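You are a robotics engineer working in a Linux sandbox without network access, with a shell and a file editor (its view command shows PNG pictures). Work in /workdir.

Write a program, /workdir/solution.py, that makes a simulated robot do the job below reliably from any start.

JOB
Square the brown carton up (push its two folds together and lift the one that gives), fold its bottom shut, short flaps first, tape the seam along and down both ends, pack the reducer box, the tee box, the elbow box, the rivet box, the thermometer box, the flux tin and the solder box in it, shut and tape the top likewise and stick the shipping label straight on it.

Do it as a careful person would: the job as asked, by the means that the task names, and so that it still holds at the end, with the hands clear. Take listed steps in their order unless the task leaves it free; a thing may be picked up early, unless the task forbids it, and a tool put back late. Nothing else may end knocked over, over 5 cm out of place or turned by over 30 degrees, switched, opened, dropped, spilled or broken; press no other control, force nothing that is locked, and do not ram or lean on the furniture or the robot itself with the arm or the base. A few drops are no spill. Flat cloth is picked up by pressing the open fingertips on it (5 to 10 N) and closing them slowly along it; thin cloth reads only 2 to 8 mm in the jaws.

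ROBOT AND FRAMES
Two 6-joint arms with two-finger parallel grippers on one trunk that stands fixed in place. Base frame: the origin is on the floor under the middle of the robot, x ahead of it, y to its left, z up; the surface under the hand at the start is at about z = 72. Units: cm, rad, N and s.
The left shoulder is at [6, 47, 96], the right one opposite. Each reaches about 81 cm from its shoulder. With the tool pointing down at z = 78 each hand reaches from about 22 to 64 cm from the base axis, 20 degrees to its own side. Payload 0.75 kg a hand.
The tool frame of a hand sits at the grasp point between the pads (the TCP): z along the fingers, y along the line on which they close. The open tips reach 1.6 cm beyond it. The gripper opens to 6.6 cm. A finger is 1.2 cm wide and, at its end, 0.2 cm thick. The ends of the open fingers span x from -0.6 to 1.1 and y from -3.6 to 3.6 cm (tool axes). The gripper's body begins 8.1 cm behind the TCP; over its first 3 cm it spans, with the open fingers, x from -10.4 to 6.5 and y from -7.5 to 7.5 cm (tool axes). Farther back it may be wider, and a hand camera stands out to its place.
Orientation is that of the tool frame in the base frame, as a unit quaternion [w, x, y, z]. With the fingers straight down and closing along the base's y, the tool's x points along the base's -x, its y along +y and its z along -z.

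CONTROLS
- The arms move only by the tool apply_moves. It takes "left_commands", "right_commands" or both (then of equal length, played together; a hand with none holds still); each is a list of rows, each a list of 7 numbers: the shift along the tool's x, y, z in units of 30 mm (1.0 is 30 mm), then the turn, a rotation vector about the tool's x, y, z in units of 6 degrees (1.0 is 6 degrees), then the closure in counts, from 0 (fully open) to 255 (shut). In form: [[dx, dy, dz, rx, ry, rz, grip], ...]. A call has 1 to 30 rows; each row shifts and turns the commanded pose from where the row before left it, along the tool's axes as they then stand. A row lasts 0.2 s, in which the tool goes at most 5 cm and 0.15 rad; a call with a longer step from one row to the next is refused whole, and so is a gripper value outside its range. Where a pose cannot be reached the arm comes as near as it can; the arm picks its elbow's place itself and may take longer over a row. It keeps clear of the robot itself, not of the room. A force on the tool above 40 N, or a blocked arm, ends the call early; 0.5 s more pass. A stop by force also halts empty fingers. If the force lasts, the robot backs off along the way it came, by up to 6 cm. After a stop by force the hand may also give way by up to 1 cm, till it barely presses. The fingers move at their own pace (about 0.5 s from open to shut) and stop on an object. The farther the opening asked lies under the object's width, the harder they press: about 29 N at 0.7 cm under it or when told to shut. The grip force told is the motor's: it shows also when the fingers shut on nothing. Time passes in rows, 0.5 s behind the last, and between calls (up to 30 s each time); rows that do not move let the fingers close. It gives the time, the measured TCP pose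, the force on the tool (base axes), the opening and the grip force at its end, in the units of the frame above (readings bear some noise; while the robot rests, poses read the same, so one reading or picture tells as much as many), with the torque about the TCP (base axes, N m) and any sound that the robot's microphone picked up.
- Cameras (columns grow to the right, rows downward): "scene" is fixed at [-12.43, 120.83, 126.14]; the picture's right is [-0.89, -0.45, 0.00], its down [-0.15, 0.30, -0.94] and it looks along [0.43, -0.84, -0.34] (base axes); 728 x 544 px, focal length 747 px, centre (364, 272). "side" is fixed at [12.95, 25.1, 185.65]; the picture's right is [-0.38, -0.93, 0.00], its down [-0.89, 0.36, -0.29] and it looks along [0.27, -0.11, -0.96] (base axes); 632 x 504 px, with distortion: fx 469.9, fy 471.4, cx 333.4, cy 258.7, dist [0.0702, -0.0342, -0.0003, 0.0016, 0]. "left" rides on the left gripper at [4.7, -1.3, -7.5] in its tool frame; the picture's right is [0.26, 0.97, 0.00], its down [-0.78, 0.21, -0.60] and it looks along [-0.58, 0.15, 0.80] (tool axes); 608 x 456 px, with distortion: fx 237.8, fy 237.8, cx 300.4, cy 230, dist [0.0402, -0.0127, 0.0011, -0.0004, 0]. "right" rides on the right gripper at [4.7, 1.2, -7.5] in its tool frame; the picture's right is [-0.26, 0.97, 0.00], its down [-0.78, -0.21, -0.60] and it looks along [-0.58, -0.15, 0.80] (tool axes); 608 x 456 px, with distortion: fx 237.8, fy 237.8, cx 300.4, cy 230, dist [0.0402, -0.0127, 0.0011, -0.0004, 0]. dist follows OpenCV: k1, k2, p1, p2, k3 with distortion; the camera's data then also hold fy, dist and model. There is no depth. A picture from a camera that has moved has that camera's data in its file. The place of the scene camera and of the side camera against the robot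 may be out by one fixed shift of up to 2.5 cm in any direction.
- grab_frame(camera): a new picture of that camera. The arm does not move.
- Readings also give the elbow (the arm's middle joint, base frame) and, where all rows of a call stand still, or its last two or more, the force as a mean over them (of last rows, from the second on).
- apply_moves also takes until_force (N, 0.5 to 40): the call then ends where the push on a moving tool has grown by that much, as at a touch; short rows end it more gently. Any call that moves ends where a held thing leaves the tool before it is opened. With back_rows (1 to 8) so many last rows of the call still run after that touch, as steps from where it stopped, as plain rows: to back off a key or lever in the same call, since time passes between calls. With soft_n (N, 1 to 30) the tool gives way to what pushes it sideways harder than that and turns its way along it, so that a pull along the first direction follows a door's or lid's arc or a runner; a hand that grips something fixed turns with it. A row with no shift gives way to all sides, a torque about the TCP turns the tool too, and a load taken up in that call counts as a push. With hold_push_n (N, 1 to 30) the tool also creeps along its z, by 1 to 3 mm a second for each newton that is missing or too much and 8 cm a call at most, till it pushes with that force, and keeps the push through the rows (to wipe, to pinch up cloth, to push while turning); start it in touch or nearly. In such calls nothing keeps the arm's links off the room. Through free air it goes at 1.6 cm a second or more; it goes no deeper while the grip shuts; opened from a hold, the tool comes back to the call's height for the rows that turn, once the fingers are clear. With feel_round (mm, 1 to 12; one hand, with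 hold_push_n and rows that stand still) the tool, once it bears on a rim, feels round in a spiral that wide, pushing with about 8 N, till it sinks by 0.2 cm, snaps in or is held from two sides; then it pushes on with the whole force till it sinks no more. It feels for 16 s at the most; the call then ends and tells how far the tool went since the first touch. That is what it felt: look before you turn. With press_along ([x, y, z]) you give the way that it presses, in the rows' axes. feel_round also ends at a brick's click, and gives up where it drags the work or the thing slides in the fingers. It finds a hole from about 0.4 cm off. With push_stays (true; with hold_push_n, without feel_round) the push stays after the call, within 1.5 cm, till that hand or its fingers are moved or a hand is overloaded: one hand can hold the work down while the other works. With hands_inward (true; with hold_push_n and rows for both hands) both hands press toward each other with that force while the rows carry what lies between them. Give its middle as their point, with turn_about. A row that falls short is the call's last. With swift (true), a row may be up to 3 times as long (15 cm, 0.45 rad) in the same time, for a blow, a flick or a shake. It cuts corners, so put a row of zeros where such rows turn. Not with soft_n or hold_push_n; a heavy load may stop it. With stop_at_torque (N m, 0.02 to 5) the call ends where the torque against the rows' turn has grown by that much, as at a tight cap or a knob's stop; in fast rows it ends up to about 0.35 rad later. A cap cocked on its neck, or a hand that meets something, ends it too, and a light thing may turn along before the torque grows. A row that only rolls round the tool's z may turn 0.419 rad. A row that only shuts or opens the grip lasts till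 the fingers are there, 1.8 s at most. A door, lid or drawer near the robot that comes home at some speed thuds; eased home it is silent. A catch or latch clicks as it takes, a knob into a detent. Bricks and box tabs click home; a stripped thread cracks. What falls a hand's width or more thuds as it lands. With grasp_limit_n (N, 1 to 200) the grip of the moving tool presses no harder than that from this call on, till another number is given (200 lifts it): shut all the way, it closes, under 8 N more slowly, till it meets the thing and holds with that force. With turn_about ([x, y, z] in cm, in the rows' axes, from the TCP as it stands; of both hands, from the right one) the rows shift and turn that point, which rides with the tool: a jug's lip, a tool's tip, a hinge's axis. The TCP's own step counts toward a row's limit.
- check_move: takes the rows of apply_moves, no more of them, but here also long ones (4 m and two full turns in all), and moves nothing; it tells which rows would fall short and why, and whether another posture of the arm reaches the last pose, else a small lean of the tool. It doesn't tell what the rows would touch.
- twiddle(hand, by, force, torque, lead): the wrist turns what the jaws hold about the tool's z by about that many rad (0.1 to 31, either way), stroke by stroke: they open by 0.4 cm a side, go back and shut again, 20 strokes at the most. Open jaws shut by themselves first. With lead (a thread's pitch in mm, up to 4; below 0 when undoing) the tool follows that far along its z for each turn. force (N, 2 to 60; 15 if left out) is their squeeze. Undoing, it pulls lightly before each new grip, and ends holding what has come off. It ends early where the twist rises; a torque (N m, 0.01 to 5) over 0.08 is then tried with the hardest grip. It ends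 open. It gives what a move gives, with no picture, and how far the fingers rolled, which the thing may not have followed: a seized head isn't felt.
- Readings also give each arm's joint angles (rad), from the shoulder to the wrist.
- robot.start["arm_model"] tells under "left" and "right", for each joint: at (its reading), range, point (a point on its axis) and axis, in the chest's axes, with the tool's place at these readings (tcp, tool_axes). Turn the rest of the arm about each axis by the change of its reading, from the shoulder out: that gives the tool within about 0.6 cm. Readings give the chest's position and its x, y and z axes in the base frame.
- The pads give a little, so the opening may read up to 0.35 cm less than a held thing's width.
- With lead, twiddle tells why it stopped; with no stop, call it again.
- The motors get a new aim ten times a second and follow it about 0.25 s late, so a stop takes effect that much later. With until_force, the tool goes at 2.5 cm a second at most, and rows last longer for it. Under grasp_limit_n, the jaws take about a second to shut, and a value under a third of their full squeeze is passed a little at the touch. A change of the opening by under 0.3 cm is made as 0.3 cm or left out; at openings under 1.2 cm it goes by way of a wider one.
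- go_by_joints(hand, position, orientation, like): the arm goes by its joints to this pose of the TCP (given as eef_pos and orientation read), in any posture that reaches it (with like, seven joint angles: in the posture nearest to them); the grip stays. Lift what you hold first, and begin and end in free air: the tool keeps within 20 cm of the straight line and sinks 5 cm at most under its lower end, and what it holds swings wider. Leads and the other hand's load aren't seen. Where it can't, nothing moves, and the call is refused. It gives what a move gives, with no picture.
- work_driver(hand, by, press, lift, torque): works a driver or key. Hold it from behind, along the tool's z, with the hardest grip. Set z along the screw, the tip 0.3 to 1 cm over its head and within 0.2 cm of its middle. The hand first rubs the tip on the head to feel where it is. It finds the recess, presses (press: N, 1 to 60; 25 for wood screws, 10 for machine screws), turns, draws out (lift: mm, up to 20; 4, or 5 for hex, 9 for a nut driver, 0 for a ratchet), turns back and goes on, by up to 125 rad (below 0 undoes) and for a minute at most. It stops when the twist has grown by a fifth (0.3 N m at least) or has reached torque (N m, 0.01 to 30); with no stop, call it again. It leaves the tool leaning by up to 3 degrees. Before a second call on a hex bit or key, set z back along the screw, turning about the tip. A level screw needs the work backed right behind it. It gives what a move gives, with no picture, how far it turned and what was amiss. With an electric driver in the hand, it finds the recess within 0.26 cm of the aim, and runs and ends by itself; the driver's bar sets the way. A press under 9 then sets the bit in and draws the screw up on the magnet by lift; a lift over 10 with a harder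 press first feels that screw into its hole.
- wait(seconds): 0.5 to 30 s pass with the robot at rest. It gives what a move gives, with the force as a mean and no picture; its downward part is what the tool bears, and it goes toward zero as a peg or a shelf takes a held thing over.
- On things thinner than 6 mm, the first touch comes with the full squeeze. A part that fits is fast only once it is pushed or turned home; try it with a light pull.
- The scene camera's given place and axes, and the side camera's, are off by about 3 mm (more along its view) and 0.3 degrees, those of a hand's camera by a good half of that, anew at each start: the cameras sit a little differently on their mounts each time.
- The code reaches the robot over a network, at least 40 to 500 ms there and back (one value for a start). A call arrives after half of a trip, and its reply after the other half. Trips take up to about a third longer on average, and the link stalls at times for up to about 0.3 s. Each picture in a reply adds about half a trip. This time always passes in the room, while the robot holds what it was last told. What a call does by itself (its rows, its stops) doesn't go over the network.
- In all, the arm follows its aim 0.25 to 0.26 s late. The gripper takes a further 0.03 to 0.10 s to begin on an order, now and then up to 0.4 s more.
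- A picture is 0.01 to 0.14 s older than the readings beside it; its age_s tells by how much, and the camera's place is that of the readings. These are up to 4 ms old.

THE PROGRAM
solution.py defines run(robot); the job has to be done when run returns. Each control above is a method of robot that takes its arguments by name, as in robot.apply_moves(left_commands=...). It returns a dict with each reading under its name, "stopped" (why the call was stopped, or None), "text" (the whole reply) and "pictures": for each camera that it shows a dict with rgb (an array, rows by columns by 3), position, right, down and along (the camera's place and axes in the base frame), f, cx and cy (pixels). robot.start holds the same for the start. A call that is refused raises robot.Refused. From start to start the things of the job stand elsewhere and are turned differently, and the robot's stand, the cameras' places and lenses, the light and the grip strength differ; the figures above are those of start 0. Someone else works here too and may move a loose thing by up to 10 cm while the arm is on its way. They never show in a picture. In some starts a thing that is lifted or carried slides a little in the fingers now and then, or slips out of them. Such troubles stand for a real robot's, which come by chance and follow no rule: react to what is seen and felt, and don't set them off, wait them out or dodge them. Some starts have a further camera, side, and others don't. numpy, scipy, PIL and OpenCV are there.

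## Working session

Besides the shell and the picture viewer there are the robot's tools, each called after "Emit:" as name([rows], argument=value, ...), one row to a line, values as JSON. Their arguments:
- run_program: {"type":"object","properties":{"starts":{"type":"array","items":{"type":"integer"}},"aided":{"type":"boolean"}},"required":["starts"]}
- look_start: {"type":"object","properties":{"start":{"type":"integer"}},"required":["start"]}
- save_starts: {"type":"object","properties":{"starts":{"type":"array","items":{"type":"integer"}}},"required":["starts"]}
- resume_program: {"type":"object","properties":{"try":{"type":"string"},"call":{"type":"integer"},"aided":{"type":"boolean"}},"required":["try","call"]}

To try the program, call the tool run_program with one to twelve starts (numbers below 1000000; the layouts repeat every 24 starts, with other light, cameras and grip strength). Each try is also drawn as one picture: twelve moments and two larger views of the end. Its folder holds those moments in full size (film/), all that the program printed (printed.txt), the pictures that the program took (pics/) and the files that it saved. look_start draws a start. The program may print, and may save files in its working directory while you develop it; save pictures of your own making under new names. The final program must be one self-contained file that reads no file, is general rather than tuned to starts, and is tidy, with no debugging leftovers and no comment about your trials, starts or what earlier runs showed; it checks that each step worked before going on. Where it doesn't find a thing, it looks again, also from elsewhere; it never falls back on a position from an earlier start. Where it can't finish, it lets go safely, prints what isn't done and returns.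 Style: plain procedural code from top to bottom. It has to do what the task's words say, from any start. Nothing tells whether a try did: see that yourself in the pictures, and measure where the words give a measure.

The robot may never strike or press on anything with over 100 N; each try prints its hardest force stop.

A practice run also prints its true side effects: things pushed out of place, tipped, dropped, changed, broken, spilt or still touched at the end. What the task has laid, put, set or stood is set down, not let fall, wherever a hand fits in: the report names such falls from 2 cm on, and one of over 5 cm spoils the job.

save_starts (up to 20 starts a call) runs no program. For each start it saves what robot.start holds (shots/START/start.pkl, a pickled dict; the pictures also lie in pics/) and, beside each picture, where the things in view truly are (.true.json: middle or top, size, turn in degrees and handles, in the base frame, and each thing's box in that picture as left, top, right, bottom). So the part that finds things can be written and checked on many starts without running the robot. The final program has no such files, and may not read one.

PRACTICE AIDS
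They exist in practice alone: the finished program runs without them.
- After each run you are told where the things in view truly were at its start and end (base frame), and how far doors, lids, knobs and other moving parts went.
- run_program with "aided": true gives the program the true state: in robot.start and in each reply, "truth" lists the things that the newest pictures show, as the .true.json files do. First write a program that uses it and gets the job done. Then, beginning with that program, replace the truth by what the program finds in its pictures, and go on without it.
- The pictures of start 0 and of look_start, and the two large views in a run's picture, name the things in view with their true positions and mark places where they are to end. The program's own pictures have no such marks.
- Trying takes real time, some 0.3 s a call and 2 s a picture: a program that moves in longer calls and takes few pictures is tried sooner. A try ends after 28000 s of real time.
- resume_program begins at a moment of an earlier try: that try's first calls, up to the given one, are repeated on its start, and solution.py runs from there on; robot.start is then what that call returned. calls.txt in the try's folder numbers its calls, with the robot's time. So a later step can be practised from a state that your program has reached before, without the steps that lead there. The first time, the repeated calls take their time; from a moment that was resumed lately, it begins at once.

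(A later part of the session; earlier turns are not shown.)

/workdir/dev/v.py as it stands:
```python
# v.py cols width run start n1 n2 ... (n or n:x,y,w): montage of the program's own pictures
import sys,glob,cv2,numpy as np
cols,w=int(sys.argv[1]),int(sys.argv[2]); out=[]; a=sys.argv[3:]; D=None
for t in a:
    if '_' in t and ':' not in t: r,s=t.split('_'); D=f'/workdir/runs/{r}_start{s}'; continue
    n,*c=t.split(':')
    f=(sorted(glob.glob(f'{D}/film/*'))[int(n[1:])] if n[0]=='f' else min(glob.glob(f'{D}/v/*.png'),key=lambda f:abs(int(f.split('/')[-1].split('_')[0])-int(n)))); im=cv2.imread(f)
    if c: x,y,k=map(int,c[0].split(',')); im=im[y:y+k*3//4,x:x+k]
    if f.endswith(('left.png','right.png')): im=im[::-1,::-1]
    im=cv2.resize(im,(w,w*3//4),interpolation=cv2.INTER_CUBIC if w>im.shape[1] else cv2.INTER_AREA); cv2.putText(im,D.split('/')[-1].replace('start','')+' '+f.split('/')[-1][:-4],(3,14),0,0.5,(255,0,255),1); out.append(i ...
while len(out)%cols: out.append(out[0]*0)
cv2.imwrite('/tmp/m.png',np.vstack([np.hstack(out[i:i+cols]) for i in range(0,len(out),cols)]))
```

```bash
cd /workdir; grep -n "" runs/087_start38/log.txt | sed -n 425,548p | cut -c1-240; ls runs/087_start38/v | wc -l
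```

```text
425:plan thermometer box (-1, 0, 0) 1.22
426:[288 549] hover_over:2147 l p[50.5 42.7 84.8] d[0.3 0 0.1] a0 F[-7 -1 1] o6.39
427:found thermometer box (7.4, 4.4, 3.0) [50 42.5 50.4] 0.94 1.53
428:found thermometer box (7.4, 4.4, 3.0) [48.6 43.1 140 ] 0.94 0.5
429:found thermometer box (7.4, 4.4, 3.0) [51.6 44.4 50.4] 0.25 0.69
430:found thermometer box (7.4, 4.4, 3.0) [50.4 45.3 142 ] 0.25 0.42
431:found thermometer box (7.4, 4.4, 3.0) [47.9 39.9 50.8] 0.24 0.64
432:found thermometer box (7.4, 4.4, 3.0) [46.2 40.1 144.8] 0.24 0.23
433:item err thermometer box [0.7 -0.5 0.4]
434:[290] SEEN pack:2177 [38 4 90.2] [0 0 -10 -10] 0.45 moved [0 -0.4 0.6] err [0.9 -0.4 2.2] z 77.2 left b=90 left wall=88
435:[291 551] pack:2179 l p[50.1 42.8 79.3] d[-0.1 0.1 0 ] a0 F[2 -0 1] o6.39
436:[292 552] pack:2180 l p[50 42.7 75.5] d[-0.2 0 -0.2] a0 F[-2 0 2] o6.39
437:[293 554] pack:2181 l p[50.1 42.7 75.5] d[-0.1 0 -0.3] a0 F[-7 -0 2] o4.32
438:[294 560] pack:2185 l p[36.8 9.1 97 ] d[-0.2 -0 0.1] a0 F[-5 7 -2] o4.28
439:[295 562] pack:2186 l p[34.7 10.8 79.7] d[0.1 0.2 -0.2] a0 F[-6 8 1] o4.28
440:[296 564] pack:2187 l p[34.6 11.5 76 ] d[0 -0.3 0.2] a1 F[-0 -1 9] o4.28
441:[297 566] pack:2189 l p[34.8 11.6 75.8] d[0.3 -0.2 -0 ] a1 F[-0 -1 3] o5.81
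442:[298 569] pack:2191 l p[37 9.1 96.9] d[0.1 -0.1 -0.1] a0 F[1 -0 -4] o5.81
443:[299] truth (array([37.1, 4.3, 77.2]), 88.0) back t=-8 front t=-9 left wall=88
444:PACKED [('elbow', array([0.2, -3.1, -8.5]), 2, 0), ('rivet', array([-8.9, 4.2, -8.3]), 1, 0), ('thermometer', array([7.9, 4.6, -8.1]), 0, 0)]
445:CHECKPOINT 13 pack the flux tin call 298 cpu 58
446:plan flux tin (-1, 2, 0) 1.47
447:[300 572] hover_over:2147 l p[44.3 34.8 84.6] d[0.5 0.2 0.1] a1 F[0 -1 2] o6.39
448:found flux tin (4.4, 4.4, 2.8) [46.8 24.7 30 ] 0.4 0.19
449:found flux tin (4.4, 4.4, 2.8) [32.8 40.2 6 ] 0.34 0.26
450:found flux tin (4.4, 4.4, 2.8) [43.7 34.6 48 ] 0.31 0.86
451:item err flux tin [0.7 -0.1 -4 ]
452:[302] SEEN pack:2177 [38.3 4 89.2] [0 0 -10 -10] 0.48 moved [0.2 0 -1 ] err [1.2 -0.4 1.2] z 77.2 front b=90 front t=-9 left b=90 left wall=88
453:[303 575] pack:2179 l p[43.9 34.8 78.9] d[-0 0 -0.2] a0 F[2 0 2] o6.39
454:[304 576] pack:2180 l p[43.7 34.8 75.6] d[-0.2 0 0.1] a0 F[-2 1 2] o6.39
455:[305 578] pack:2181 l p[43.8 34.8 75.6] d[-0.1 0 0.1] a0 F[-5 1 4] o4.22
456:[306 581] pack:2185 l p[36.9 3.3 96.7] d[-0.3 0.3 -0 ] a1 F[-6 6 -1] o4.22
457:[307 584] pack:2186 l p[34.6 1.4 79.5] d[-0.1 0.1 -0.1] a0 F[-4 5 2] o4.22
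458:[308 586] pack:2187 l p[34.8 0 75.7] d[0.1 -0.1 0 ] a0 F[-7 9 5] o4.22
459:[309 589] pack:2189 l p[34.8 0.1 75.5] d[0.1 0 -0.2] a0 F[2 -2 0] o5.75
460:[310 591] pack:2191 l p[37.2 3.1 96.3] d[-0 0 -0.4] a1 F[0 -0 -4] o5.75
461:[311] truth (array([37.1, 4.3, 77.2]), 88.0) back t=-8 front t=-9
462:PACKED [('rivet', array([-9.2, 4.3, -8.3]), 1, 0), ('thermometer', array([7.8, 5 , -8.1]), 1, 0), ('flux', array([-4.2, 4.6, -8.2]), 11, 0)]
463:CHECKPOINT 14 pack the solder box call 310 cpu 59
464:plan solder box (-1, 3, 0) 1.53
465:[312 595] hover_over:2147 l p[43.8 47.7 85.5] d[-0 0.2 0.1] a0 F[1 -0 2] o6.43
466:found solder box (4.8, 4.4, 3.6) [43.5 47.4 54.4] 0.92 0.98
467:found solder box (4.8, 4.4, 3.6) [43.4 47.7 143.6] 0.92 0.69
468:item err solder box [0.3 -0.3 -0.6]
469:[314] SEEN pack:2177 [38.3 4 89.2] [0 0 -10 -10] 0.47 moved [0 0 0] err [1.2 -0.3 1.2] z 77.2 left b=90 left wall=88
470:[315 598] pack:2179 l p[43.5 47.4 79.9] d[0.1 -0 0 ] a0 F[2 0 3] o6.43
471:[316 599] pack:2180 l p[43.4 47.4 76.3] d[0 -0 -0.1] a0 F[1 -1 2] o6.43
472:[317 601] pack:2181 l p[43.4 47.4 76.3] d[-0 -0 -0.1] a0 F[-1 -0 8] o4.73
473:[318 605] pack:2185 l p[36.9 4.9 96.9] d[-0.4 -0.3 -0.6] a0 F[-6 8 -4] o4.73
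474:[319 607] pack:2186 l p[34.8 5.2 80.5] d[-0.1 -0.2 0.1] a0 F[1 -2 1] o4.73
475:[320 609] pack:2187 l p[34.8 5.5 76.2] d[-0.2 0.2 -0.2] a1 F[-5 6 1] o4.73
476:[321 611] pack:2189 l p[34.8 5.5 76.1] d[-0.1 0.2 -0.3] a1 F[-0 0 -0] o6.26
477:[322 614] pack:2191 l p[37.4 5 97.3] d[0.1 -0.2 -0.2] a1 F[1 -1 -3] o6.26
478:[323] truth (array([37.1, 4.3, 77.2]), 88.0) back t=-8 front t=-9 left wall=88
479:PACKED [('thermometer', array([7.8, 5 , -8.1]), 1, 0), ('flux', array([-4.2, 4.6, -8.2]), 11, 0), ('solder', array([1.2, 4.9, -8.2]), -87, 0)]
480:CHECKPOINT 15 fold the short top flaps and the far one call 322 cpu 61
481:[324 617] fold_short_flaps:1671 l p[38.7 21.7 93.5] d[0.2 0 0.2] a1 F[1 -0 3] o0.00
482:[325 619] fold_short_flaps:1672 r p[38 -13.7 93.2] d[0 -0.1 -0.2] a1 F[-5 -4 -0] o0.00
483:[326] SEEN fold_short_flaps:1674 [38.3 4 89.2] [0 0 -10 -10] 0.48 moved [0 0 0] err [1.2 -0.3 1.2] z 77.2 back t=-8 front t=-9 left wall=88
484:[327 621] fold_short_flaps:1676 l p[38.5 19.5 90.1] d[0.1 -0 0.2] a0 F[1 0 3] o0.00 r p[38.2 -11.8 89.8] d[0.2 -0.3 -0.1] a1 F[-4 -4 1] o0.00
485:[328 625] fold_short_flaps:1678 r p[38.1 -3.1 81.6] d[-0 0.4 0.2] a1 F[-3 1 4] o0.00 l p[38.6 11 87.1] d[0.3 -0.1 -0.1] a0 F[-3 4 3] o0.00
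486:[329 628] fold_short_flaps:1679 r p[36.5 -6.8 87.7] d[-0.1 0 -0.2] a0 F[0 1 2] o6.60
487:[330 630] fold_short_flaps:1680 r p[36.7 -5.8 82 ] d[0.1 -0.3 -0.7] a1 F[-5 -7 4] o6.60
488:[331 632] fold_short_flaps:1682 l p[38.3 10.5 82.5] d[-0 -0.6 0.2] a1 F[-3 1 3] o0.00
489:[332 635] fold_short_flaps:1685 l p[47.3 11.8 94.1] d[0.3 0.1 -0 ] a0 F[-7 4 -1] o4.93
490:[333] SEEN fold_short_flaps:1686 [37.5 3.2 88.6] [48 90 -10 -10] 0.45 moved [-0.8 -0.8 -0.6] err [0.5 -0.8 0.6] z 77.2 front t=-9 left t=51 right b=90 right t=96
491:[334 639] fold_far_flap:1709 l p[46.2 10.3 87.8] d[0.2 -0.1 -0 ] a0 F[-4 4 1] o4.05
492:[335 640] fold_far_flap:1711 l p[46 10.6 87.3] d[0 0.2 -0.5] a1 F[8 -6 0] o4.05
493:[336 641] fold_far_flap:1711 l p[45.9 10.4 87.6] d[-0 -0 -0.2] a0 F[-0 0 -4] o4.05
494:[337 642] fold_far_flap:1712 l p[45.7 10.1 83.9] d[-0.3 -0.3 0.3] a1 F[-0 -2 5] o2.65
495:[338 644] fold_far_flap:1713 l p[46 10.3 83.8] d[-0.4 -0.2 0.2] a1 F[-9 7 5] o0.27
496:[339 647] fold_far_flap:1715 l p[44.4 10 83.1] d[-0.8 -0.5 -0.1] a1 F[-1 1 5] o0.31
497:[340 649] fold_far_flap:1718 r p[36 -7 93.2] d[0.3 0.1 -0.8] a1 F[2 1 -4] o6.60
498:[341 652] fold_far_flap:1719 r p[41.5 -5.3 92.8] d[0.2 0.1 -0.1] a0 F[1 0 2] o0.00
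499:[342 654] fold_far_flap:1720 r p[41.1 -5.5 88.2] d[0.1 -0.2 -0.2] a0 F[-1 -0 8] o0.00
500:[343 655] fold_far_flap:1721 l p[44.4 10.1 83.4] d[-0.5 -0.4 -0.2] a1 F[6 -8 -6] o1.29
501:[344 659] fold_far_flap:1724 l p[40.8 22.5 93.7] d[-0.7 -0.1 -0.9] a2 F[-1 -2 -8] o4.08
502:[345 663] hold_near_flap:1693 l p[28.1 11.1 95.1] d[0 0.1 0.3] a1 F[1 -1 4] o5.00 heard: thud
503:[346] SEEN hold_near_flap:1694 [35.8 2.8 97 ] [90 90 54 -10] 0.19 moved [-1.8 -0.5 8.4] err [-4.5 -13.3 -35 ] z 77.7 back t=-7 left t=51 right b=90 right t=54
504:TROUBLE fold the short top flaps and the far one the carton is not where it should be
505:[348] truth (array([40.2, 16.1, 77.7]), 132.0) back t=-7 front t=-2 left t=51 right b=90 right t=54
506:[349 665] stand_back:2323 r p[40.8 -5.7 87.2] d[-0.1 -0.4 -1.2] a1 F[1 1 -0] o2.52
507:[350 667] stand_back:2325 r p[39 -10.9 94.8] d[0.2 -0 -0.3] a0 F[4 3 -4] o2.52
508:[351 671] park:1152 r p[29.8 -42 102.7] d[-0.2 -0 -0.3] a1 F[4 1 1] o2.52
509:[352 672] stand_back:2323 l p[28 11.2 94.8] d[-0.1 0.2 0 ] a0 F[-0 0 2] o5.00
510:[353 674] stand_back:2325 l p[28 13.4 104.5] d[-0.1 0 0.1] a0 F[-0 -1 -3] o5.00
511:[354 677] park:1152 l p[29.8 41.8 103.2] d[-0.2 -0.2 0.2] a1 F[3 -1 1] o5.00
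512:[355] SEEN fold_first_flaps:1737 [44.5 15.3 50.7] [92 84 10 -10] 0.25 moved [7 12 -37.9] err [4.2 -0.9 -81.3] z 77.7 back t=-7 front t=-2 left b=90 left t=51 left wall=89
513:TROUBLE fold the short top flaps and the far one the carton is not where it should be
514:[357] truth (array([40.2, 16.2, 77.7]), 132.0) back t=-7 front t=-2 left b=90 left t=51 left wall=89
515:[358 685] stand_back:2323 r p[29.6 -42.1 102.7] d[-0.4 -0.1 -0.3] a1 F[-1 -0 -2] o2.52
516:[359 685] park:1152 r p[29.6 -42.1 102.7] d[-0.4 -0.1 -0.3] a1 F[1 0 -3] o2.52
517:[360 686] stand_back:2323 l p[29.8 42.1 103.1] d[-0.2 0.1 0.1] a0 F[-0 0 2] o5.00
518:[361 687] park:1152 l p[29.8 42.2 103 ] d[-0.2 0.2 0 ] a0 F[1 -1 2] o5.00
519:[362] SEEN fold_first_flaps:1737 [44.7 15.3 50.7] [92 88 6 -10] 0.25 moved [7.2 12 -37.9] err [4.4 -0.9 -81.3] z 77.7 back t=-7 front t=-2 left b=90 left t=51 left wall=89
520:MARGIN left -0.02 [0.2 0.9 0.6 -2.6 -1.9 1.1] [0.2 0.6 0.2 -2.9 -1.9 -0.2] [0.5 1.1 1.7 -1.6 -0.5 1.4]
521:[363 698] fold_short_flaps:1671 l p[55.5 28.7 92.7] d[-0.4 -0.3 -0.6] a1 F[-12 2 -2] o5.00
522:[364 700] fold_short_flaps:1671 l p[55.5 28.8 92.6] d[-0.3 -0.1 -0.7] a1 F[6 -2 0] o0.00
523:[365 704] fold_short_flaps:1672 r p[35.4 7.8 91 ] d[-0.7 0.6 0 ] a1 F[-5 -10 -0] o6.60
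524:[366] SEEN fold_short_flaps:1674 [44.3 14 41.9] [92 88 6 -10] 0.26 moved [-0.4 -1.2 -8.8] err [4.1 -2.1 89.9] z 77.7 back t=-7 front t=-2 left t=51 right t=54
525:LIMIT fold_short_flaps:1676 left joint 5 -0.12
526:STRETCH fold_short_flaps:1676 left 0.22
527:[367 706] fold_short_flaps:1676 l p[57.7 23.3 89.1] d[-0.1 -0.1 -0.4] a0 F[-6 1 0] o0.00 r p[34.8 7.6 87.9] d[0.1 0.2 -0.1] a0 F[4 6 1] o6.60
528:[368 708] fold_short_flaps:1680 r p[36.1 8.9 83.3] d[-0.1 0.2 0.6] a1 F[-8 -16 13] o6.60
529:[369 713] fold_short_flaps:1682 l p[50.6 20.4 81.5] d[1.1 1.7 -0.7] a2 F[4 1 3] o0.00
530:LIMIT fold_short_flaps:1685 left joint 5 -0.09
531:STRETCH fold_short_flaps:1685 left 0.22
532:[370 715] fold_short_flaps:1685 l p[53 14.2 90.7] d[0.2 0.2 -2.1] a1 F[6 -2 -2] o5.03
533:[371] SEEN fold_short_flaps:1686 [43.4 15.3 41.3] [86 90 6 -10] 0.31 moved [-0.9 1.2 -0.6] err [2.8 -1.8 89.3] z 77.7 back b=90 back t=2 front t=2 right t=54
534:LIMIT fold_far_flap:1709 left joint 5 -0.09
535:STRETCH fold_far_flap:1709 left 0.22
536:[372 720] fold_far_flap:1709 l p[53.7 14.2 88.1] d[-0.3 -0.1 0.3] a0 F[-5 2 7] o4.01
537:STRETCH fold_far_flap:1711 left 0.22
538:[373 720] fold_far_flap:1711 l p[53.2 14.5 87 ] d[-0.7 0.3 -0.7] a2 F[-9 4 3] o4.01
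539:STRETCH fold_far_flap:1711 left 0.22
540:[374 721] fold_far_flap:1711 l p[53.2 14.3 86.9] d[-0.8 0.1 -0.8] a2 F[-0 0 4] o4.01
541:LIMIT fold_far_flap:1712 left joint 2 -0.00
542:STRETCH fold_far_flap:1712 left 0.26
543:[375 723] fold_far_flap:1712 l p[54 13.7 85.5] d[-0.5 -0.3 1.7] a0 F[-10 3 1] o2.58
544:LIMIT fold_far_flap:1713 left joint 2 -0.02
545:STRETCH fold_far_flap:1713 left 0.22
546:[376 724] fold_far_flap:1713 l p[54.4 13.3 87.8] d[-0.3 -0.4 2.8] a2 F[-2 -2 7] o0.00
547:TROUBLE fold the short top flaps and the far one the fingers have missed the far flap
548:[378] truth (array([40.7, 17.1, 77.7]), 132.0) back b=90 back t=2 front t=-27 right t=64
216
```

```bash
cd /workdir; cat dev/src/50_survey.py dev/src/95_run.py
```

```text
# ---------------------------------------------------------------- surveying the table

BOARD = TABLE + 1.2
FLAT_THINGS = {"carton": (41, 27.1), "order board": (21, 32), "tape board": (27, 34)}
CAMERA_ERROR = np.repeat([0.005, 1.2], 3)  # turn and shift of a camera on its mount
HAND_ERROR = np.r_[np.repeat([0.003, 0.15], 3), 0.0025, 0.0025, 0.0015, [0.04] * 3]  # ... and of the tool
MAP = grid(np.arange(5, 90, 0.5), np.arange(-75, 85, 0.5), [0]).reshape(170, 320, 3)


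def from_above(views, image_of, height):
    """A map of the plane at this height, made from an image of each view; NaN where none sees it."""
    maps = np.array([sample(image_of(view), project(view, MAP + height * Z)) for view in views])
    seen = np.isfinite(maps).sum(0)
    return np.where(seen > 0, np.nansum(maps, 0) / np.maximum(seen, 1), np.nan).astype(np.float32)


def find_rectangle(likeness, size, yaws, allowed=True, rim=1.5):
    """Pose and score of the rectangle that is most alike within and least alike just outside."""
    cells = span(np.hypot(*size) / 2 + rim, 0.5)
    offsets = grid(cells, cells, [0]).reshape(len(cells), len(cells), 3)
    best = (None, -np.inf)
    for yaw in yaws:
        gap = (np.abs(offsets @ turn(Z, yaw))[..., :2] - vec(*size) / 2).max(-1)
        inside, outside = (gap < 0) & (gap > -2 * rim), (gap >= 0) & (gap < rim)
        kernel = (inside / inside.sum() - outside / outside.sum()).astype(np.float32)
        score = np.where(allowed, cv2.filter2D(np.nan_to_num(likeness), -1, kernel), -np.inf)
        cell = np.unravel_index(score.argmax(), score.shape)
        if score[cell] > best[1]:
            best = (vec(*MAP[cell][:2], yaw), float(score[cell]))
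    return best


def greenness(view):
    """An image in which card and boards stand out from the wooden table, whatever the light."""
    return np.where(view.dark, np.nan, view.green).astype(np.float32)


def find_flat_things(views):
    """Rough poses of the flat carton, of the board left of it and of the board right of it."""
    green = from_above(views, greenness, BOARD)
    warmth = from_above(views, lambda view: view.warmth, BOARD)
    middle = gap_to_block(MAP[..., :2], (30, -50), (70, 50)) < 0
    wood = np.nanpercentile(green[middle], 20)
    warm = np.nanpercentile(warmth[middle], 75)
    card = np.clip((green - wood) / 0.06, 0, 1) * (warmth > 0.55 * warm)
    board = np.clip((green - wood) / 0.08, 0, 1) * (warmth < 0.4 * warm) + 0.5 * (warmth < 0.4 * warm)
    things = {}
    for name, likeness, yaws, left, right in (("carton", card, range(-150, -30, 3), 25, -25),
                                              ("order board", board / 1.5, range(0, 180, 3), 65, 20),
                                              ("tape board", board / 1.5, range(-130, -50, 3), -15, -60)):
        allowed = gap_to_block(MAP[..., :2], (25, right), (65, left)) < 0
        things[name], score = find_rectangle(likeness, FLAT_THINGS[name], yaws, allowed)
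        note("   found", name, things[name], round(score, 2))  #D
        check(score > 0.2, f"the {name} is not to be seen")
    return things


def flat_outline(name, pose, eye):
    """Edges, running anticlockwise, at which a flat thing meets the table as seen from the eye."""
    long, wide = vec(*FLAT_THINGS[name]) / 2
    if name == "carton":
        sides = [((long, -4.5), (long, 4.5), [(0, 0.6), (0, 1.3)]), ((-long, 4.5), (-long, -4.5), [(0, 0), (0, 0.7)])]
        for a, b, rims in ((-19.5, -12, [(0, 0), (0, 0.35), (-0.35, 0.85)]), (-12, -4, [(0, 0), (0, 0.35), (-0.35, 1.15)]),
                           (-3, 3, [(0, 0), (0, 1.35)]), (4, 19.5, [(-0.35, 0.3), (0, 1), (0, 1.35)])):
            sides += [((a, -wide), (b, -wide), rims), ((b, wide), (a, wide), rims)]
    else:
        corners = [(long, wide), (-long, wide), (-long, -wide), (long, -wide)]
        sides = [(a, b, [(0, 0), (0, BOARD - TABLE)]) for a, b in zip(corners, corners[1:] + corners[:1])]
    eye = (eye - vec(pose[0], pose[1], TABLE)) @ turn(Z, pose[2])
    edges = []
    for a, b, rims in sides:
        a, b = vec(*a, 0), vec(*b, 0)
        outward = unit(np.cross(b - a, Z))
        out, up = max(rims, key=lambda rim: (rim[0] - (eye - a) @ outward) / (eye[2] - rim[1]))
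        shift = out * outward + (TABLE + up) * Z
        edges.append(line(a + shift, b + shift, 0.8))
    return np.vstack(edges)


def flat_edges(things, outlines):
    parts = [edges_at(outline, pose) for outline, pose in zip(outlines, things)]
    return np.vstack([part[0] for part in parts]), np.vstack([part[1] for part in parts])


def aim_view(view, things):
    """Turns a hand camera's pose till the outlines of the flat things fall on their images."""
    outlines = [flat_outline(name, pose, view.t) for name, pose in zip(FLAT_THINGS, things)]
    points, tangents = flat_edges(things, outlines)
    near = (points - view.t) @ view.R[:, 2] > 0.5 * np.linalg.norm(points - view.t, axis=1)
    points, tangents = points[near][::2], tangents[near][::2]
    normals = across(view, points, tangents)[1]
    image = cv2.GaussianBlur(greenness(view), (7, 7), 1.7)
    turns = view.R @ rotation(np.radians(grid(span(9, 1), span(9, 1), span(9, 1.5))))
    pixels = project(view, points, (turns, view.t))
    steps = sample(image, pixels - 5 * normals) - sample(image, pixels + 5 * normals)
    view.R = turns[np.nansum(np.clip(steps, -0.05, 0.05), 1).argmax()]


def match_outlines(view, things, window):
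    """Finds the flat things' edges within so many pixels; returns a function for the misfit of other poses."""
    outlines = [flat_outline(name, pose, view.t) for name, pose in zip(FLAT_THINGS, things)]
    pixels, normals = across(view, *flat_edges(things, outlines))
    offsets = span(window + 3, 0.5)
    profiles = sample(greenness(view), pixels[:, None] + offsets[:, None] * normals[:, None])
    steps = np.lib.stride_tricks.sliding_window_view(profiles, 13, 1) @ np.r_[[1] * 6, 0, [-1] * 6] / 6
    best = np.nan_to_num(steps).argmax(1)
    found = np.isfinite(steps).all(1) & (steps.max(1) > 0.025) & (best > 0) & (best < steps.shape[1] - 1)
    peak = np.maximum(steps - 0.7 * steps.max(1, keepdims=True), 0) * (np.abs(np.arange(steps.shape[1]) - best[:, None]) < 5)
    targets = pixels[found] + (peak[found] @ offsets[6:-6] / peak[found].sum(1))[:, None] * normals[found]

    def misfit(pose, others):
        points = flat_edges(others, outlines)[0][found]
        return ((project(view, points, pose) - targets) * normals[found]).sum(1)
    return misfit


def fit_view(view, things):
    """Fits one camera's pose to the outlines; returns the misfit function of the edges it has found."""
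    R, t = view.R, view.t
    x = np.zeros(6)
    for window in (10, 7, 5):
        misfit = match_outlines(view, things, window)
        x = least_squares(lambda x: misfit((R @ rotation(x[:3]), t + x[3:]), things),
                          x, 0, np.repeat([0.05, 1.5], 3), window / 4)
        view.R, view.t = R @ rotation(x[:3]), t + x[3:]
    return misfit


def fit_table(views, things, misfits, scales):
    """Fits the errors of cameras and joints, and the poses of the flat things, to all views at once.

    Each picture gets a little play in the joints, and each camera an allowance for the blur of its edges.
    """
    cameras = sorted({view.camera for view in views})
    sigmas = [HAND_ERROR if camera in HANDS else CAMERA_ERROR for camera in cameras]
    sigmas += [np.tile([3, 3, 5], 3), np.full(len(cameras), 1.0), np.full(6 * len(views), 0.003)]
    cuts = np.cumsum([len(sigma) for sigma in sigmas])[:-1]
    middle = np.r_[np.zeros(cuts[-3]), things.ravel(), np.zeros(len(cameras) + 6 * len(views))]
    x = np.concatenate([S.errors[camera] for camera in cameras] + [middle[cuts[-3]:]])

    def unpack(x):
        *errors, others, blur, play = np.split(x, cuts)
        errors = dict(zip(cameras, errors))
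        poses = [camera_pose(view, errors[view.camera], slack) for view, slack in zip(views, play.reshape(-1, 6))]
        return errors, others.reshape(3, 3), dict(zip(cameras, blur)), poses

    def residuals(x):
        _, others, blur, poses = unpack(x)
        return np.concatenate([misfit(pose, others) + blur[view.camera]
                               for view, misfit, pose in zip(views, misfits, poses)])

    for scale in scales:
        x = least_squares(residuals, x, middle, np.concatenate(sigmas), scale, 1)
    errors, things, _, poses = unpack(x)
    S.errors.update(errors)
    for view, pose in zip(views, poses):
        view.R, view.t = pose
    return things, float(np.median(np.abs(residuals(x))))


def table_colours(views, things):
    """The colours in which these views show the bare table round the carton, and the rims of the boards."""
    gaps = [gap_to_block(((MAP - vec(x, y, 0)) @ turn(Z, yaw))[..., :2], -vec(*size) / 2, vec(*size) / 2)
            for (x, y, yaw), size in zip(things, FLAT_THINGS.values())]
    bare = MAP[(np.min(gaps, 0) > 2) & (gaps[0] < 8) & (MAP[..., 0] > 28)] + TABLE * Z
    boards = MAP[np.abs(np.min(gaps[1:], 0) + 1.2) < 0.5] + BOARD * Z
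    medians = []
    for points in (bare, boards):
        colours = np.vstack([sample(np.dstack([view.light, view.warmth, greenness(view)]), project(view, points))
                             for view in views])
        medians.append(np.median(colours[np.isfinite(colours).all(1)], 0))
    return medians


def calibrate(overview, hand_views):
    """Finds the flat things, and from them how far the cameras and joints are off their readings."""
    things = np.array(list(find_flat_things(overview).values()))
    for window in (8, 5):
        things, _ = fit_table(overview, things, [match_outlines(view, things, window) for view in overview], (3, 1))
    for view in hand_views:
        aim_view(view, things)
    views = overview + hand_views
    misfits = [match_outlines(view, things, 4) for view in overview] + [fit_view(view, things) for view in hand_views]
    things, misfit = fit_table(views, things, misfits, (30, 10, 4, 2))
    for window in (6, 4):
        things, misfit = fit_table(views, things, [match_outlines(view, things, window) for view in views], (1.5, 0.8))
    note("   calibrated", round(misfit, 2), things.ravel(), *[np.degrees(joint_offsets(h, S.errors[h])) for h in HANDS], S.errors[overview[0].camera][3:])  #D
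    check(misfit < 1, "the pictures do not agree with each other")
    for camera in {view.camera for view in views}:
        S.wood[camera], S.board[camera] = table_colours([view for view in views if view.camera == camera], things)
    return dict(zip(FLAT_THINGS, things))


# ---------------------------------------------------------------- the job

TRIES = 4


def closing(end):
    return [(f"fold the short {end} flaps and the far one", fold_first_flaps), (f"fold the near {end} flap", fold_near_flap),
            (f"tape the {end} seam", tape_seam)]


STEPS = [("look over the table", survey), ("square the carton up", square_and_lock), ("stand it on its top", stand_up),
         *closing("bottom"), ("turn the carton over", turn_over), ("spread the top flaps", spread_long_flaps),
         *[(f"pack the {name}", partial(pack, name)) for name in ITEMS],
         *closing("top"), ("stick the label on", stick_label)]


def begin(robot):
    S.robot, S.reply, S.heard = robot, robot.start, []
    S.overview = "side" if "side" in robot.start["pictures"] else "scene"
    S.errors = {"left": np.zeros(12), "right": np.zeros(12), S.overview: np.zeros(6)}
    S.wood, S.board, S.things, S.stance, S.back, S.background = {}, {}, {}, None, 59.0, 0
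    S.sizes = {name: item[1:] for name, item in ITEMS.items()} | {name: (*size, 0) for name, size in FLAT_THINGS.items()}
    S.arm = {hand: SimpleNamespace(opening=OPEN, load=[], put_back=None) for hand in HANDS}
    for hand in HANDS:
        adopt(hand)


def stand_back(hand):
    """Puts back what a hand still holds, lets go and takes the hand out of the way."""
    arm = S.arm[hand]
    for _ in range(3):
        with suppress(Trouble, S.robot.Refused):
            if arm.put_back:
                move(rest=3, **{hand: shifted(aimed(hand), 0 * Z)})
                if opening_of(hand) > 1:
                    arm.put_back()
                arm.load, arm.put_back = [], None
            loose = Aim(*aimed(hand)[:2], max(arm.opening, 2.5))
            move(rest=2, **{hand: loose})
            if loose.p[2] < 100:
                move(step=2, **{hand: shifted(backed(loose, 7), 3 * Z)})
            park(hand)
            return


def carry_out(words, step):
    """Tries a step a few times, each time from what is then seen. Tells whether it was done."""
    for S.failures in range(TRIES):
        try:
            step()
            return True
        except (Trouble, S.robot.Refused) as trouble:
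            print(f"Trying to {words}: {trouble}")
            note("TROUBLE", words, trouble, S.reply["text"][:300] if S.reply["stopped"] else ""); peek("side", "scene")  #D
        for hand in reversed(HANDS):
            stand_back(hand)
        if any(arm.put_back for arm in S.arm.values()):
            break
    return False


def run(robot):
    robot = Spy(robot)  #D
    begin(robot)
    for number, (words, step) in enumerate(STEPS):
        if not checkpoint(number, words): continue  #D
        if not carry_out(words, step):
            print("Not done:", "; ".join(words for words, _ in STEPS[number:]))
            return
    checkpoint(len(STEPS), "end")  #D
    print("The carton is packed, taped and labelled.")
```

```bash
cd /workdir; ls runs/087_start38/v | grep png | tail -42 | tr '\n' ' '; ls runs/087_start38/film; sed -n 335,348p runs/087_start38/calls.txt | cut -c1-200; cd dev; python3 v.py 2 700 087_38 333 346 347 348
```

```text
275_left.png 277_left.png 278_side.png 287_left.png 289_left.png 290_side.png 299_left.png 301_left.png 302_side.png 311_left.png 313_left.png 314_side.png 323_left.png 326_side.png 333_side.png 346_side.png 347_side.png 348_scene.png 355_side.png 356_side.png 357_scene.png 362_side.png 366_side.png 371_side.png 377_side.png 378_scene.png 386_side.png 388_side.png 391_side.png 392_scene.png 398_side.png 400_side.png 403_side.png 404_scene.png 410_side.png 412_side.png 415_side.png 416_scene.png 422_side.png 424_side.png 427_side.png 428_scene.png 00_0s.png
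01_60s.png
02_86s.png
03_126s.png
04_182s.png
05_256s.png
06_322s.png
07_445s.png
08_614s.png
09_725s.png
10_777s.png
11_829s.png
335 639.7 s apply_moves
336 640.7 s apply_moves
337 642.2 s apply_moves
338 643.6 s apply_moves
339 646.8 s apply_moves
340 648.6 s apply_moves
341 651.6 s apply_moves
342 653.5 s apply_moves
343 654.7 s apply_moves
344 658.6 s apply_moves
345 662.6 s apply_moves
346 662.7 s grab_frame
347 663.5 s grab_frame
348 663.6 s grab_frame
```

View /tmp/m.png

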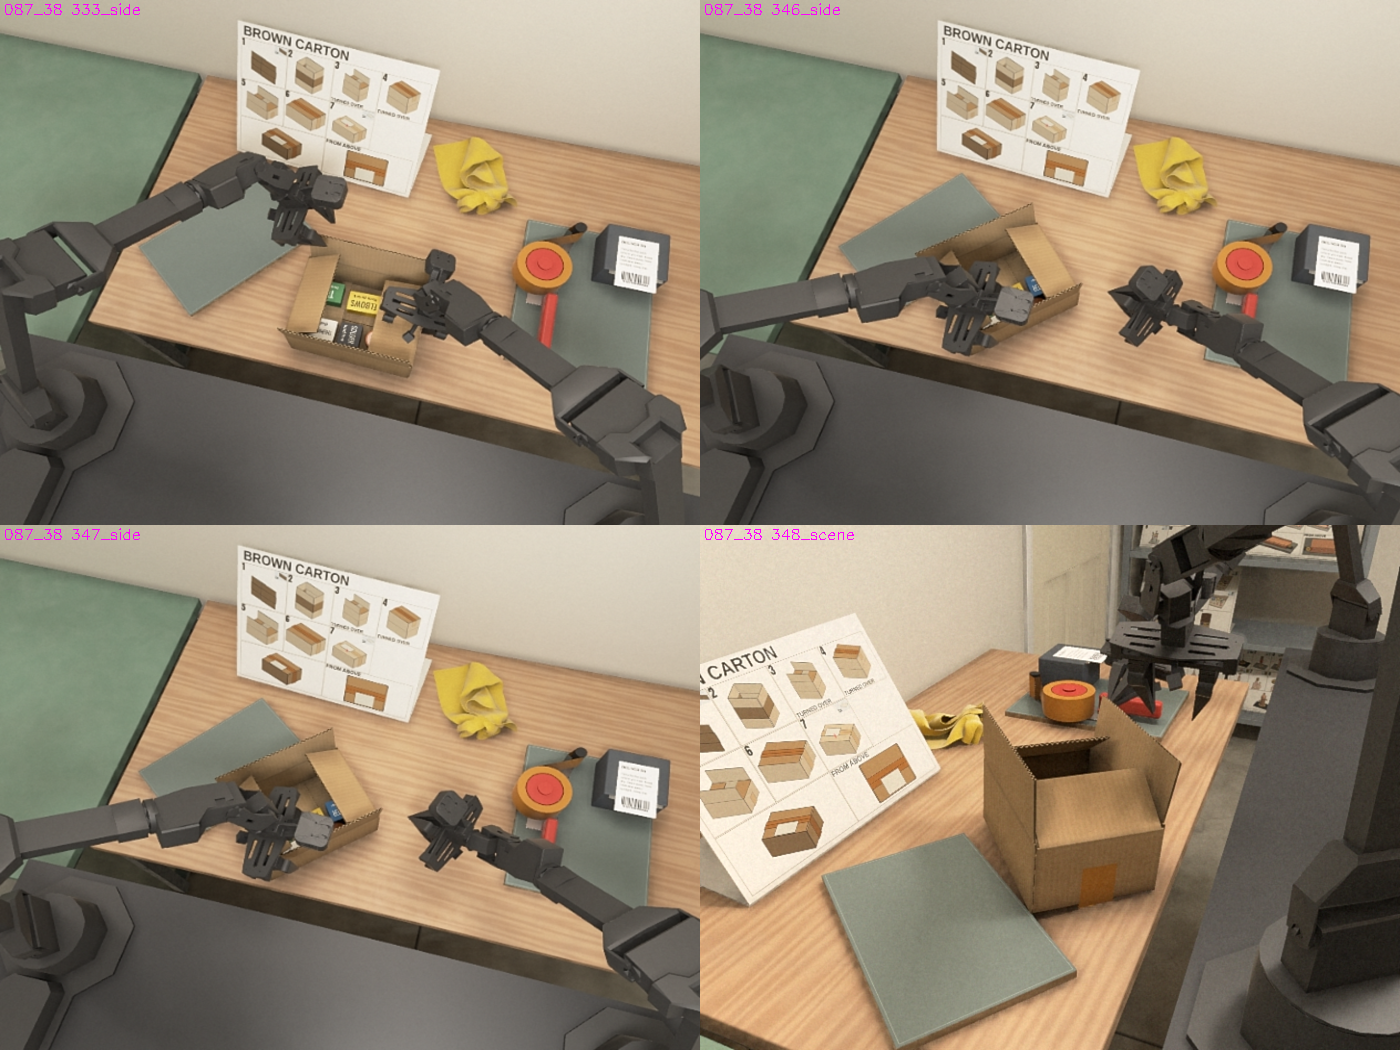

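```bash
cd /workdir; for r in 087_start36 087_start37 087_start41 084_start28 084_start25 084_start33 084_start34; do echo == $r; awk '/CHECKPOINT 15/,/CHECKPOINT 16/' runs/$r/log.txt | grep -E "fold_far_flap|SEEN fold_short_flaps:16(86|..)|SEEN hold_near|SEEN fold_first" | sed -n '2p;6,13p;15p' | cut -c1-190; done
```

```text
== 087_start36
[324] SEEN fold_short_flaps:1686 [37.8 5.4 87 ] [50 90 -10 -10] 0.54 moved [-0.2 0.1 2.2] err [0.5 -0 1 ] z 77.2 back t=-8 front t=-10 right b=90 right t=95
[328 670] fold_far_flap:1713 l p[46.5 12.3 83.8] d[-0.3 -0.1 0.2] a1 F[-8 5 6] o0.29
[329 673] fold_far_flap:1715 l p[45 12.1 83.1] d[-0.6 -0.4 -0.1] a1 F[-2 0 9] o0.29
[330 675] fold_far_flap:1718 r p[35.8 -4.9 93.4] d[0.1 -0.1 -0.6] a0 F[0 1 -3] o6.59
[331 678] fold_far_flap:1719 r p[41.4 -3.4 92.4] d[0.1 -0.2 -0.5] a1 F[0 -0 2] o0.00
[332 680] fold_far_flap:1720 r p[41 -3.4 88.1] d[0.1 -0.2 -0.3] a1 F[2 -0 7] o0.00
[333 682] fold_far_flap:1721 l p[45.1 12.2 83.7] d[-0.3 -0.2 0.1] a0 F[3 -4 -2] o1.41
[334 686] fold_far_flap:1724 l p[42.4 24.7 94.6] d[0.1 0 0 ] a0 F[1 -2 -2] o3.95
[336] SEEN hold_near_flap:1694 [37.2 5.8 88.4] [90 90 54 -10] 0.64 moved [-0.5 0.4 1.4] err [0.2 0.5 1.4] z 77.2 back t=-8 front t=52 left t=88 right b=90 right t=87
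[340 699] fold_far_flap:1729 r p[41.5 -2.9 92.5] d[0.3 -0.1 -0.6] a1 F[0 0 -3] o0.00
== 087_start37
[326] SEEN fold_short_flaps:1686 [37.3 5 86 ] [54 90 -10 -10] 0.77 moved [-0 -0.2 -1.4] err [0.3 -0.1 -1 ] z 77.2 back t=-8 front t=-10 left t=53 right b=90 right t=92
[330 619] fold_far_flap:1715 l p[44.8 11.2 83.4] d[-0.6 -0.6 0.2] a1 F[-4 1 11] o0.28
[331 621] fold_far_flap:1718 r p[35 -5.3 93.5] d[-0.1 -0 -0.4] a0 F[-0 0 -5] o6.60
[332 624] fold_far_flap:1719 r p[40.7 -3.9 92.7] d[-0.1 -0.1 -0.2] a1 F[0 1 2] o0.00
[333 626] fold_far_flap:1720 r p[40.5 -3.9 88.4] d[0.1 -0.2 -0.1] a0 F[0 0 9] o0.00
[334 627] fold_far_flap:1721 l p[44.7 11.5 83.6] d[-0.3 -0.4 0 ] a0 F[3 -6 -1] o1.32
[335 631] fold_far_flap:1724 l p[42 24 94.4] d[-0.1 -0.1 -0.2] a0 F[-1 -2 -4] o3.98
[337] SEEN hold_near_flap:1694 [37.2 5.1 87 ] [90 90 54 -10] 0.78 moved [-0.1 0.2 1 ] err [0.3 -0.1 0 ] z 77.2 back t=-8 front t=51 left t=88 right b=90 right t=86
[340 641] fold_far_flap:1727 r p[38.5 -3.7 83.6] d[-0.1 -0.2 -0.2] a1 F[-1 -1 15] o0.00
[344 648] fold_far_flap:1731 l p[29.1 27.6 98.1] d[0 -0.2 -0.2] a0 F[5 -3 -0] o4.04 r p[41.1 -15.6 96.9] d[0.1 -0 -0.2] a0 F[5 3 -2] o0.00
== 087_start41
[437] SEEN fold_short_flaps:1686 [36.9 4.6 86.2] [50 90 -10 -10] 0.49 moved [-0.1 -0.6 -0.8] err [-0.4 -0.4 0.2] z 77.2 front t=-10 left t=53 right b=90 right t=96
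[441 910] fold_far_flap:1712 l p[45.7 11.2 84 ] d[-0 -0.2 0.3] a0 F[2 -1 8] o2.59
[442 912] fold_far_flap:1713 l p[45.8 11.2 84 ] d[-0.3 -0.2 0.3] a1 F[-9 6 8] o0.27
[443 916] fold_far_flap:1715 l p[44.7 10.7 83.6] d[-0.3 -0.7 0.3] a1 F[-3 -1 8] o0.30
[444 918] fold_far_flap:1718 r p[34.7 -5.6 93.4] d[-0.1 0.1 -0.5] a1 F[-0 -0 -3] o6.59
[445 921] fold_far_flap:1719 r p[40.7 -4.4 92.4] d[0.3 -0.3 -0.5] a1 F[0 2 2] o0.00
[446 924] fold_far_flap:1720 r p[40.2 -4.3 88.2] d[0.2 -0.1 -0.2] a1 F[2 2 6] o0.00
[447 925] fold_far_flap:1721 l p[44.8 10.9 84.1] d[0.1 -0.6 0.5] a1 F[4 -5 -2] o1.43
[448 929] fold_far_flap:1724 l p[42.1 23.5 94.8] d[0.3 -0.3 0.3] a1 F[1 -2 -2] o4.00
[453 940] fold_far_flap:1727 r p[38.1 -3.8 84.1] d[0 -0.1 0.3] a0 F[-2 -0 18] o0.00
== 084_start28
[376] SEEN fold_short_flaps:1669 [36.8 4.3 88.8] [52 90 -10 -10] 0.61 moved [-0.2 -0.2 -1 ] err [-0.3 -0.1 0.8] z 77.2 front t=-10 left t=53 right b=90 right t=95
[380 681] fold_far_flap:1695 l p[45.2 11.6 83.6] d[-0 0 -0] a0 F[2 -0 8] o2.60
[381 682] fold_far_flap:1696 l p[45.7 11.8 83.7] d[0.1 0.2 0.1] a1 F[-9 7 7] o0.24
[382 686] fold_far_flap:1698 l p[44.1 11.6 83.1] d[-0.4 0 -0.1] a1 F[-2 1 9] o0.30
[383 687] fold_far_flap:1701 r p[35.1 -6.1 93.4] d[0.1 -0.1 -0.5] a1 F[0 -0 -3] o6.60
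[384 690] fold_far_flap:1702 r p[40.7 -4.4 92.6] d[0.1 -0.2 -0.3] a1 F[1 1 2] o0.00
[385 692] fold_far_flap:1703 r p[40.3 -4.4 88.2] d[0.1 -0.2 -0.2] a1 F[0 0 8] o0.00
[386 694] fold_far_flap:1704 l p[44 11.8 83.5] d[-0.1 0.2 -0.1] a1 F[3 -4 -2] o1.40
[387 697] fold_far_flap:1707 l p[40.5 23.9 94.4] d[-0.2 0.2 -0.1] a1 F[0 -1 -4] o4.00
[392 706] fold_far_flap:1710 r p[38.6 -4.1 83.8] d[0.1 -0.3 0.1] a1 F[-2 -1 17] o0.00
== 084_start25
[326] SEEN fold_short_flaps:1669 [36.3 4.8 85.2] [54 90 -10 -10] 0.51 moved [-0.4 -0.2 1.4] err [0.3 -0.1 2.2] z 77.2 front t=-11 left t=55 right b=90 right t=94
[330 614] fold_far_flap:1695 l p[45.1 11.6 83.9] d[-0.1 0 0.3] a0 F[1 -2 6] o2.58
[331 615] fold_far_flap:1696 l p[45.3 11.7 83.9] d[-0.2 0.2 0.3] a0 F[-8 7 7] o0.25
[332 618] fold_far_flap:1698 l p[44 11.1 83.8] d[-0.4 -0.5 0.5] a1 F[0 -3 6] o0.31
[333 620] fold_far_flap:1701 r p[34.1 -5.4 93.7] d[0.1 -0.1 -0.3] a0 F[0 1 -4] o6.61
[334 623] fold_far_flap:1702 r p[39.7 -4.1 92.7] d[0.1 -0.2 -0.2] a1 F[0 0 2] o0.00
[335 625] fold_far_flap:1703 r p[39.5 -4.1 88.3] d[0.2 -0.2 -0.1] a1 F[2 2 8] o0.00
[336 627] fold_far_flap:1704 l p[44 11.4 84.1] d[-0.1 -0.2 0.5] a1 F[3 -4 -1] o1.40
[337 630] fold_far_flap:1707 l p[41.4 23.8 94.8] d[-0.1 -0.1 0.2] a1 F[1 -1 -2] o3.95
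[342 640] fold_far_flap:1710 r p[36.8 -3.6 83.9] d[0 -0.1 0.2] a0 F[-1 -2 18] o0.00
== 084_start33
[326] SEEN fold_short_flaps:1669 [37.5 4.7 88.2] [56 90 -10 -10] 0.59 moved [-0.1 -0.4 -0.2] err [0.5 -0.3 1.2] z 77.2 front t=-11 left t=55 right b=90 right t=94
[330 687] fold_far_flap:1698 l p[44.8 11.3 83.4] d[-0.4 -0.5 0.1] a1 F[-4 -1 12] o0.32
[331 689] fold_far_flap:1701 r p[35.7 -5.8 93.5] d[0.1 -0.1 -0.5] a0 F[1 0 -3] o6.60
[332 692] fold_far_flap:1702 r p[41.3 -4.2 92.6] d[0 -0.2 -0.3] a1 F[-0 0 1] o0.00
[333 694] fold_far_flap:1703 r p[40.8 -4 88 ] d[-0 -0.1 -0.4] a1 F[-0 0 7] o0.00
[334 695] fold_far_flap:1704 l p[44.7 11.6 83.4] d[-0.1 -0.2 -0.2] a0 F[2 -3 -2] o1.32
[335 700] fold_far_flap:1707 l p[41.8 24 94.5] d[0.2 -0 -0.1] a0 F[0 -2 -3] o4.02
[337] SEEN hold_near_flap:1677 [37.5 4.8 87.2] [90 90 54 -10] 0.54 moved [0 0.1 -1 ] err [0.4 -0.2 0.2] z 77.2 back t=-9 front t=52 left t=89 right b=90 right t=86
[340 710] fold_far_flap:1710 r p[39 -3.8 83.9] d[0.1 -0 0.1] a0 F[-0 0 16] o0.00
[344 718] fold_far_flap:1714 l p[29.3 27.4 98.2] d[0.1 -0 -0.1] a0 F[5 -3 -0] o3.96 r p[41.4 -15.8 96.9] d[0.1 0.1 -0.2] a0 F[5 2 -3] o0.00
== 084_start34
[387] SEEN fold_short_flaps:1669 [38 4.7 88.6] [56 90 -10 -10] 0.48 moved [-0.2 -0.4 0.8] err [0.8 -0.3 0.6] z 77.2 front t=-10 left t=55 right b=90 right t=96
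[391 753] fold_far_flap:1695 l p[46.3 11.8 84 ] d[-0.1 -0.1 0.4] a1 F[0 -0 9] o2.63
[392 754] fold_far_flap:1696 l p[46.6 11.7 84.1] d[-0.3 -0.2 0.5] a0 F[-6 3 10] o0.29
[393 757] fold_far_flap:1698 l p[45.2 11.5 83.5] d[-0.5 -0.4 0.3] a1 F[-4 0 10] o0.29
[394 759] fold_far_flap:1701 r p[36.2 -5.7 93.3] d[-0 -0 -0.7] a0 F[0 1 -4] o6.60
[395 762] fold_far_flap:1702 r p[41.9 -4 92.7] d[0 -0.1 -0.2] a1 F[0 0 2] o0.00
[396 764] fold_far_flap:1703 r p[41.5 -4 88.1] d[0.1 -0.2 -0.3] a1 F[0 1 7] o0.00
[397 765] fold_far_flap:1704 l p[45.1 11.8 83.7] d[-0.3 -0.2 0.1] a0 F[4 -5 -2] o1.40
[398 769] fold_far_flap:1707 l p[42 24.1 94.5] d[-0 0 -0] a0 F[-1 -1 -2] o3.98
[403 779] fold_far_flap:1710 r p[39.1 -3.6 84 ] d[0.1 0.1 0.2] a0 F[-1 -2 17] o0.00
```

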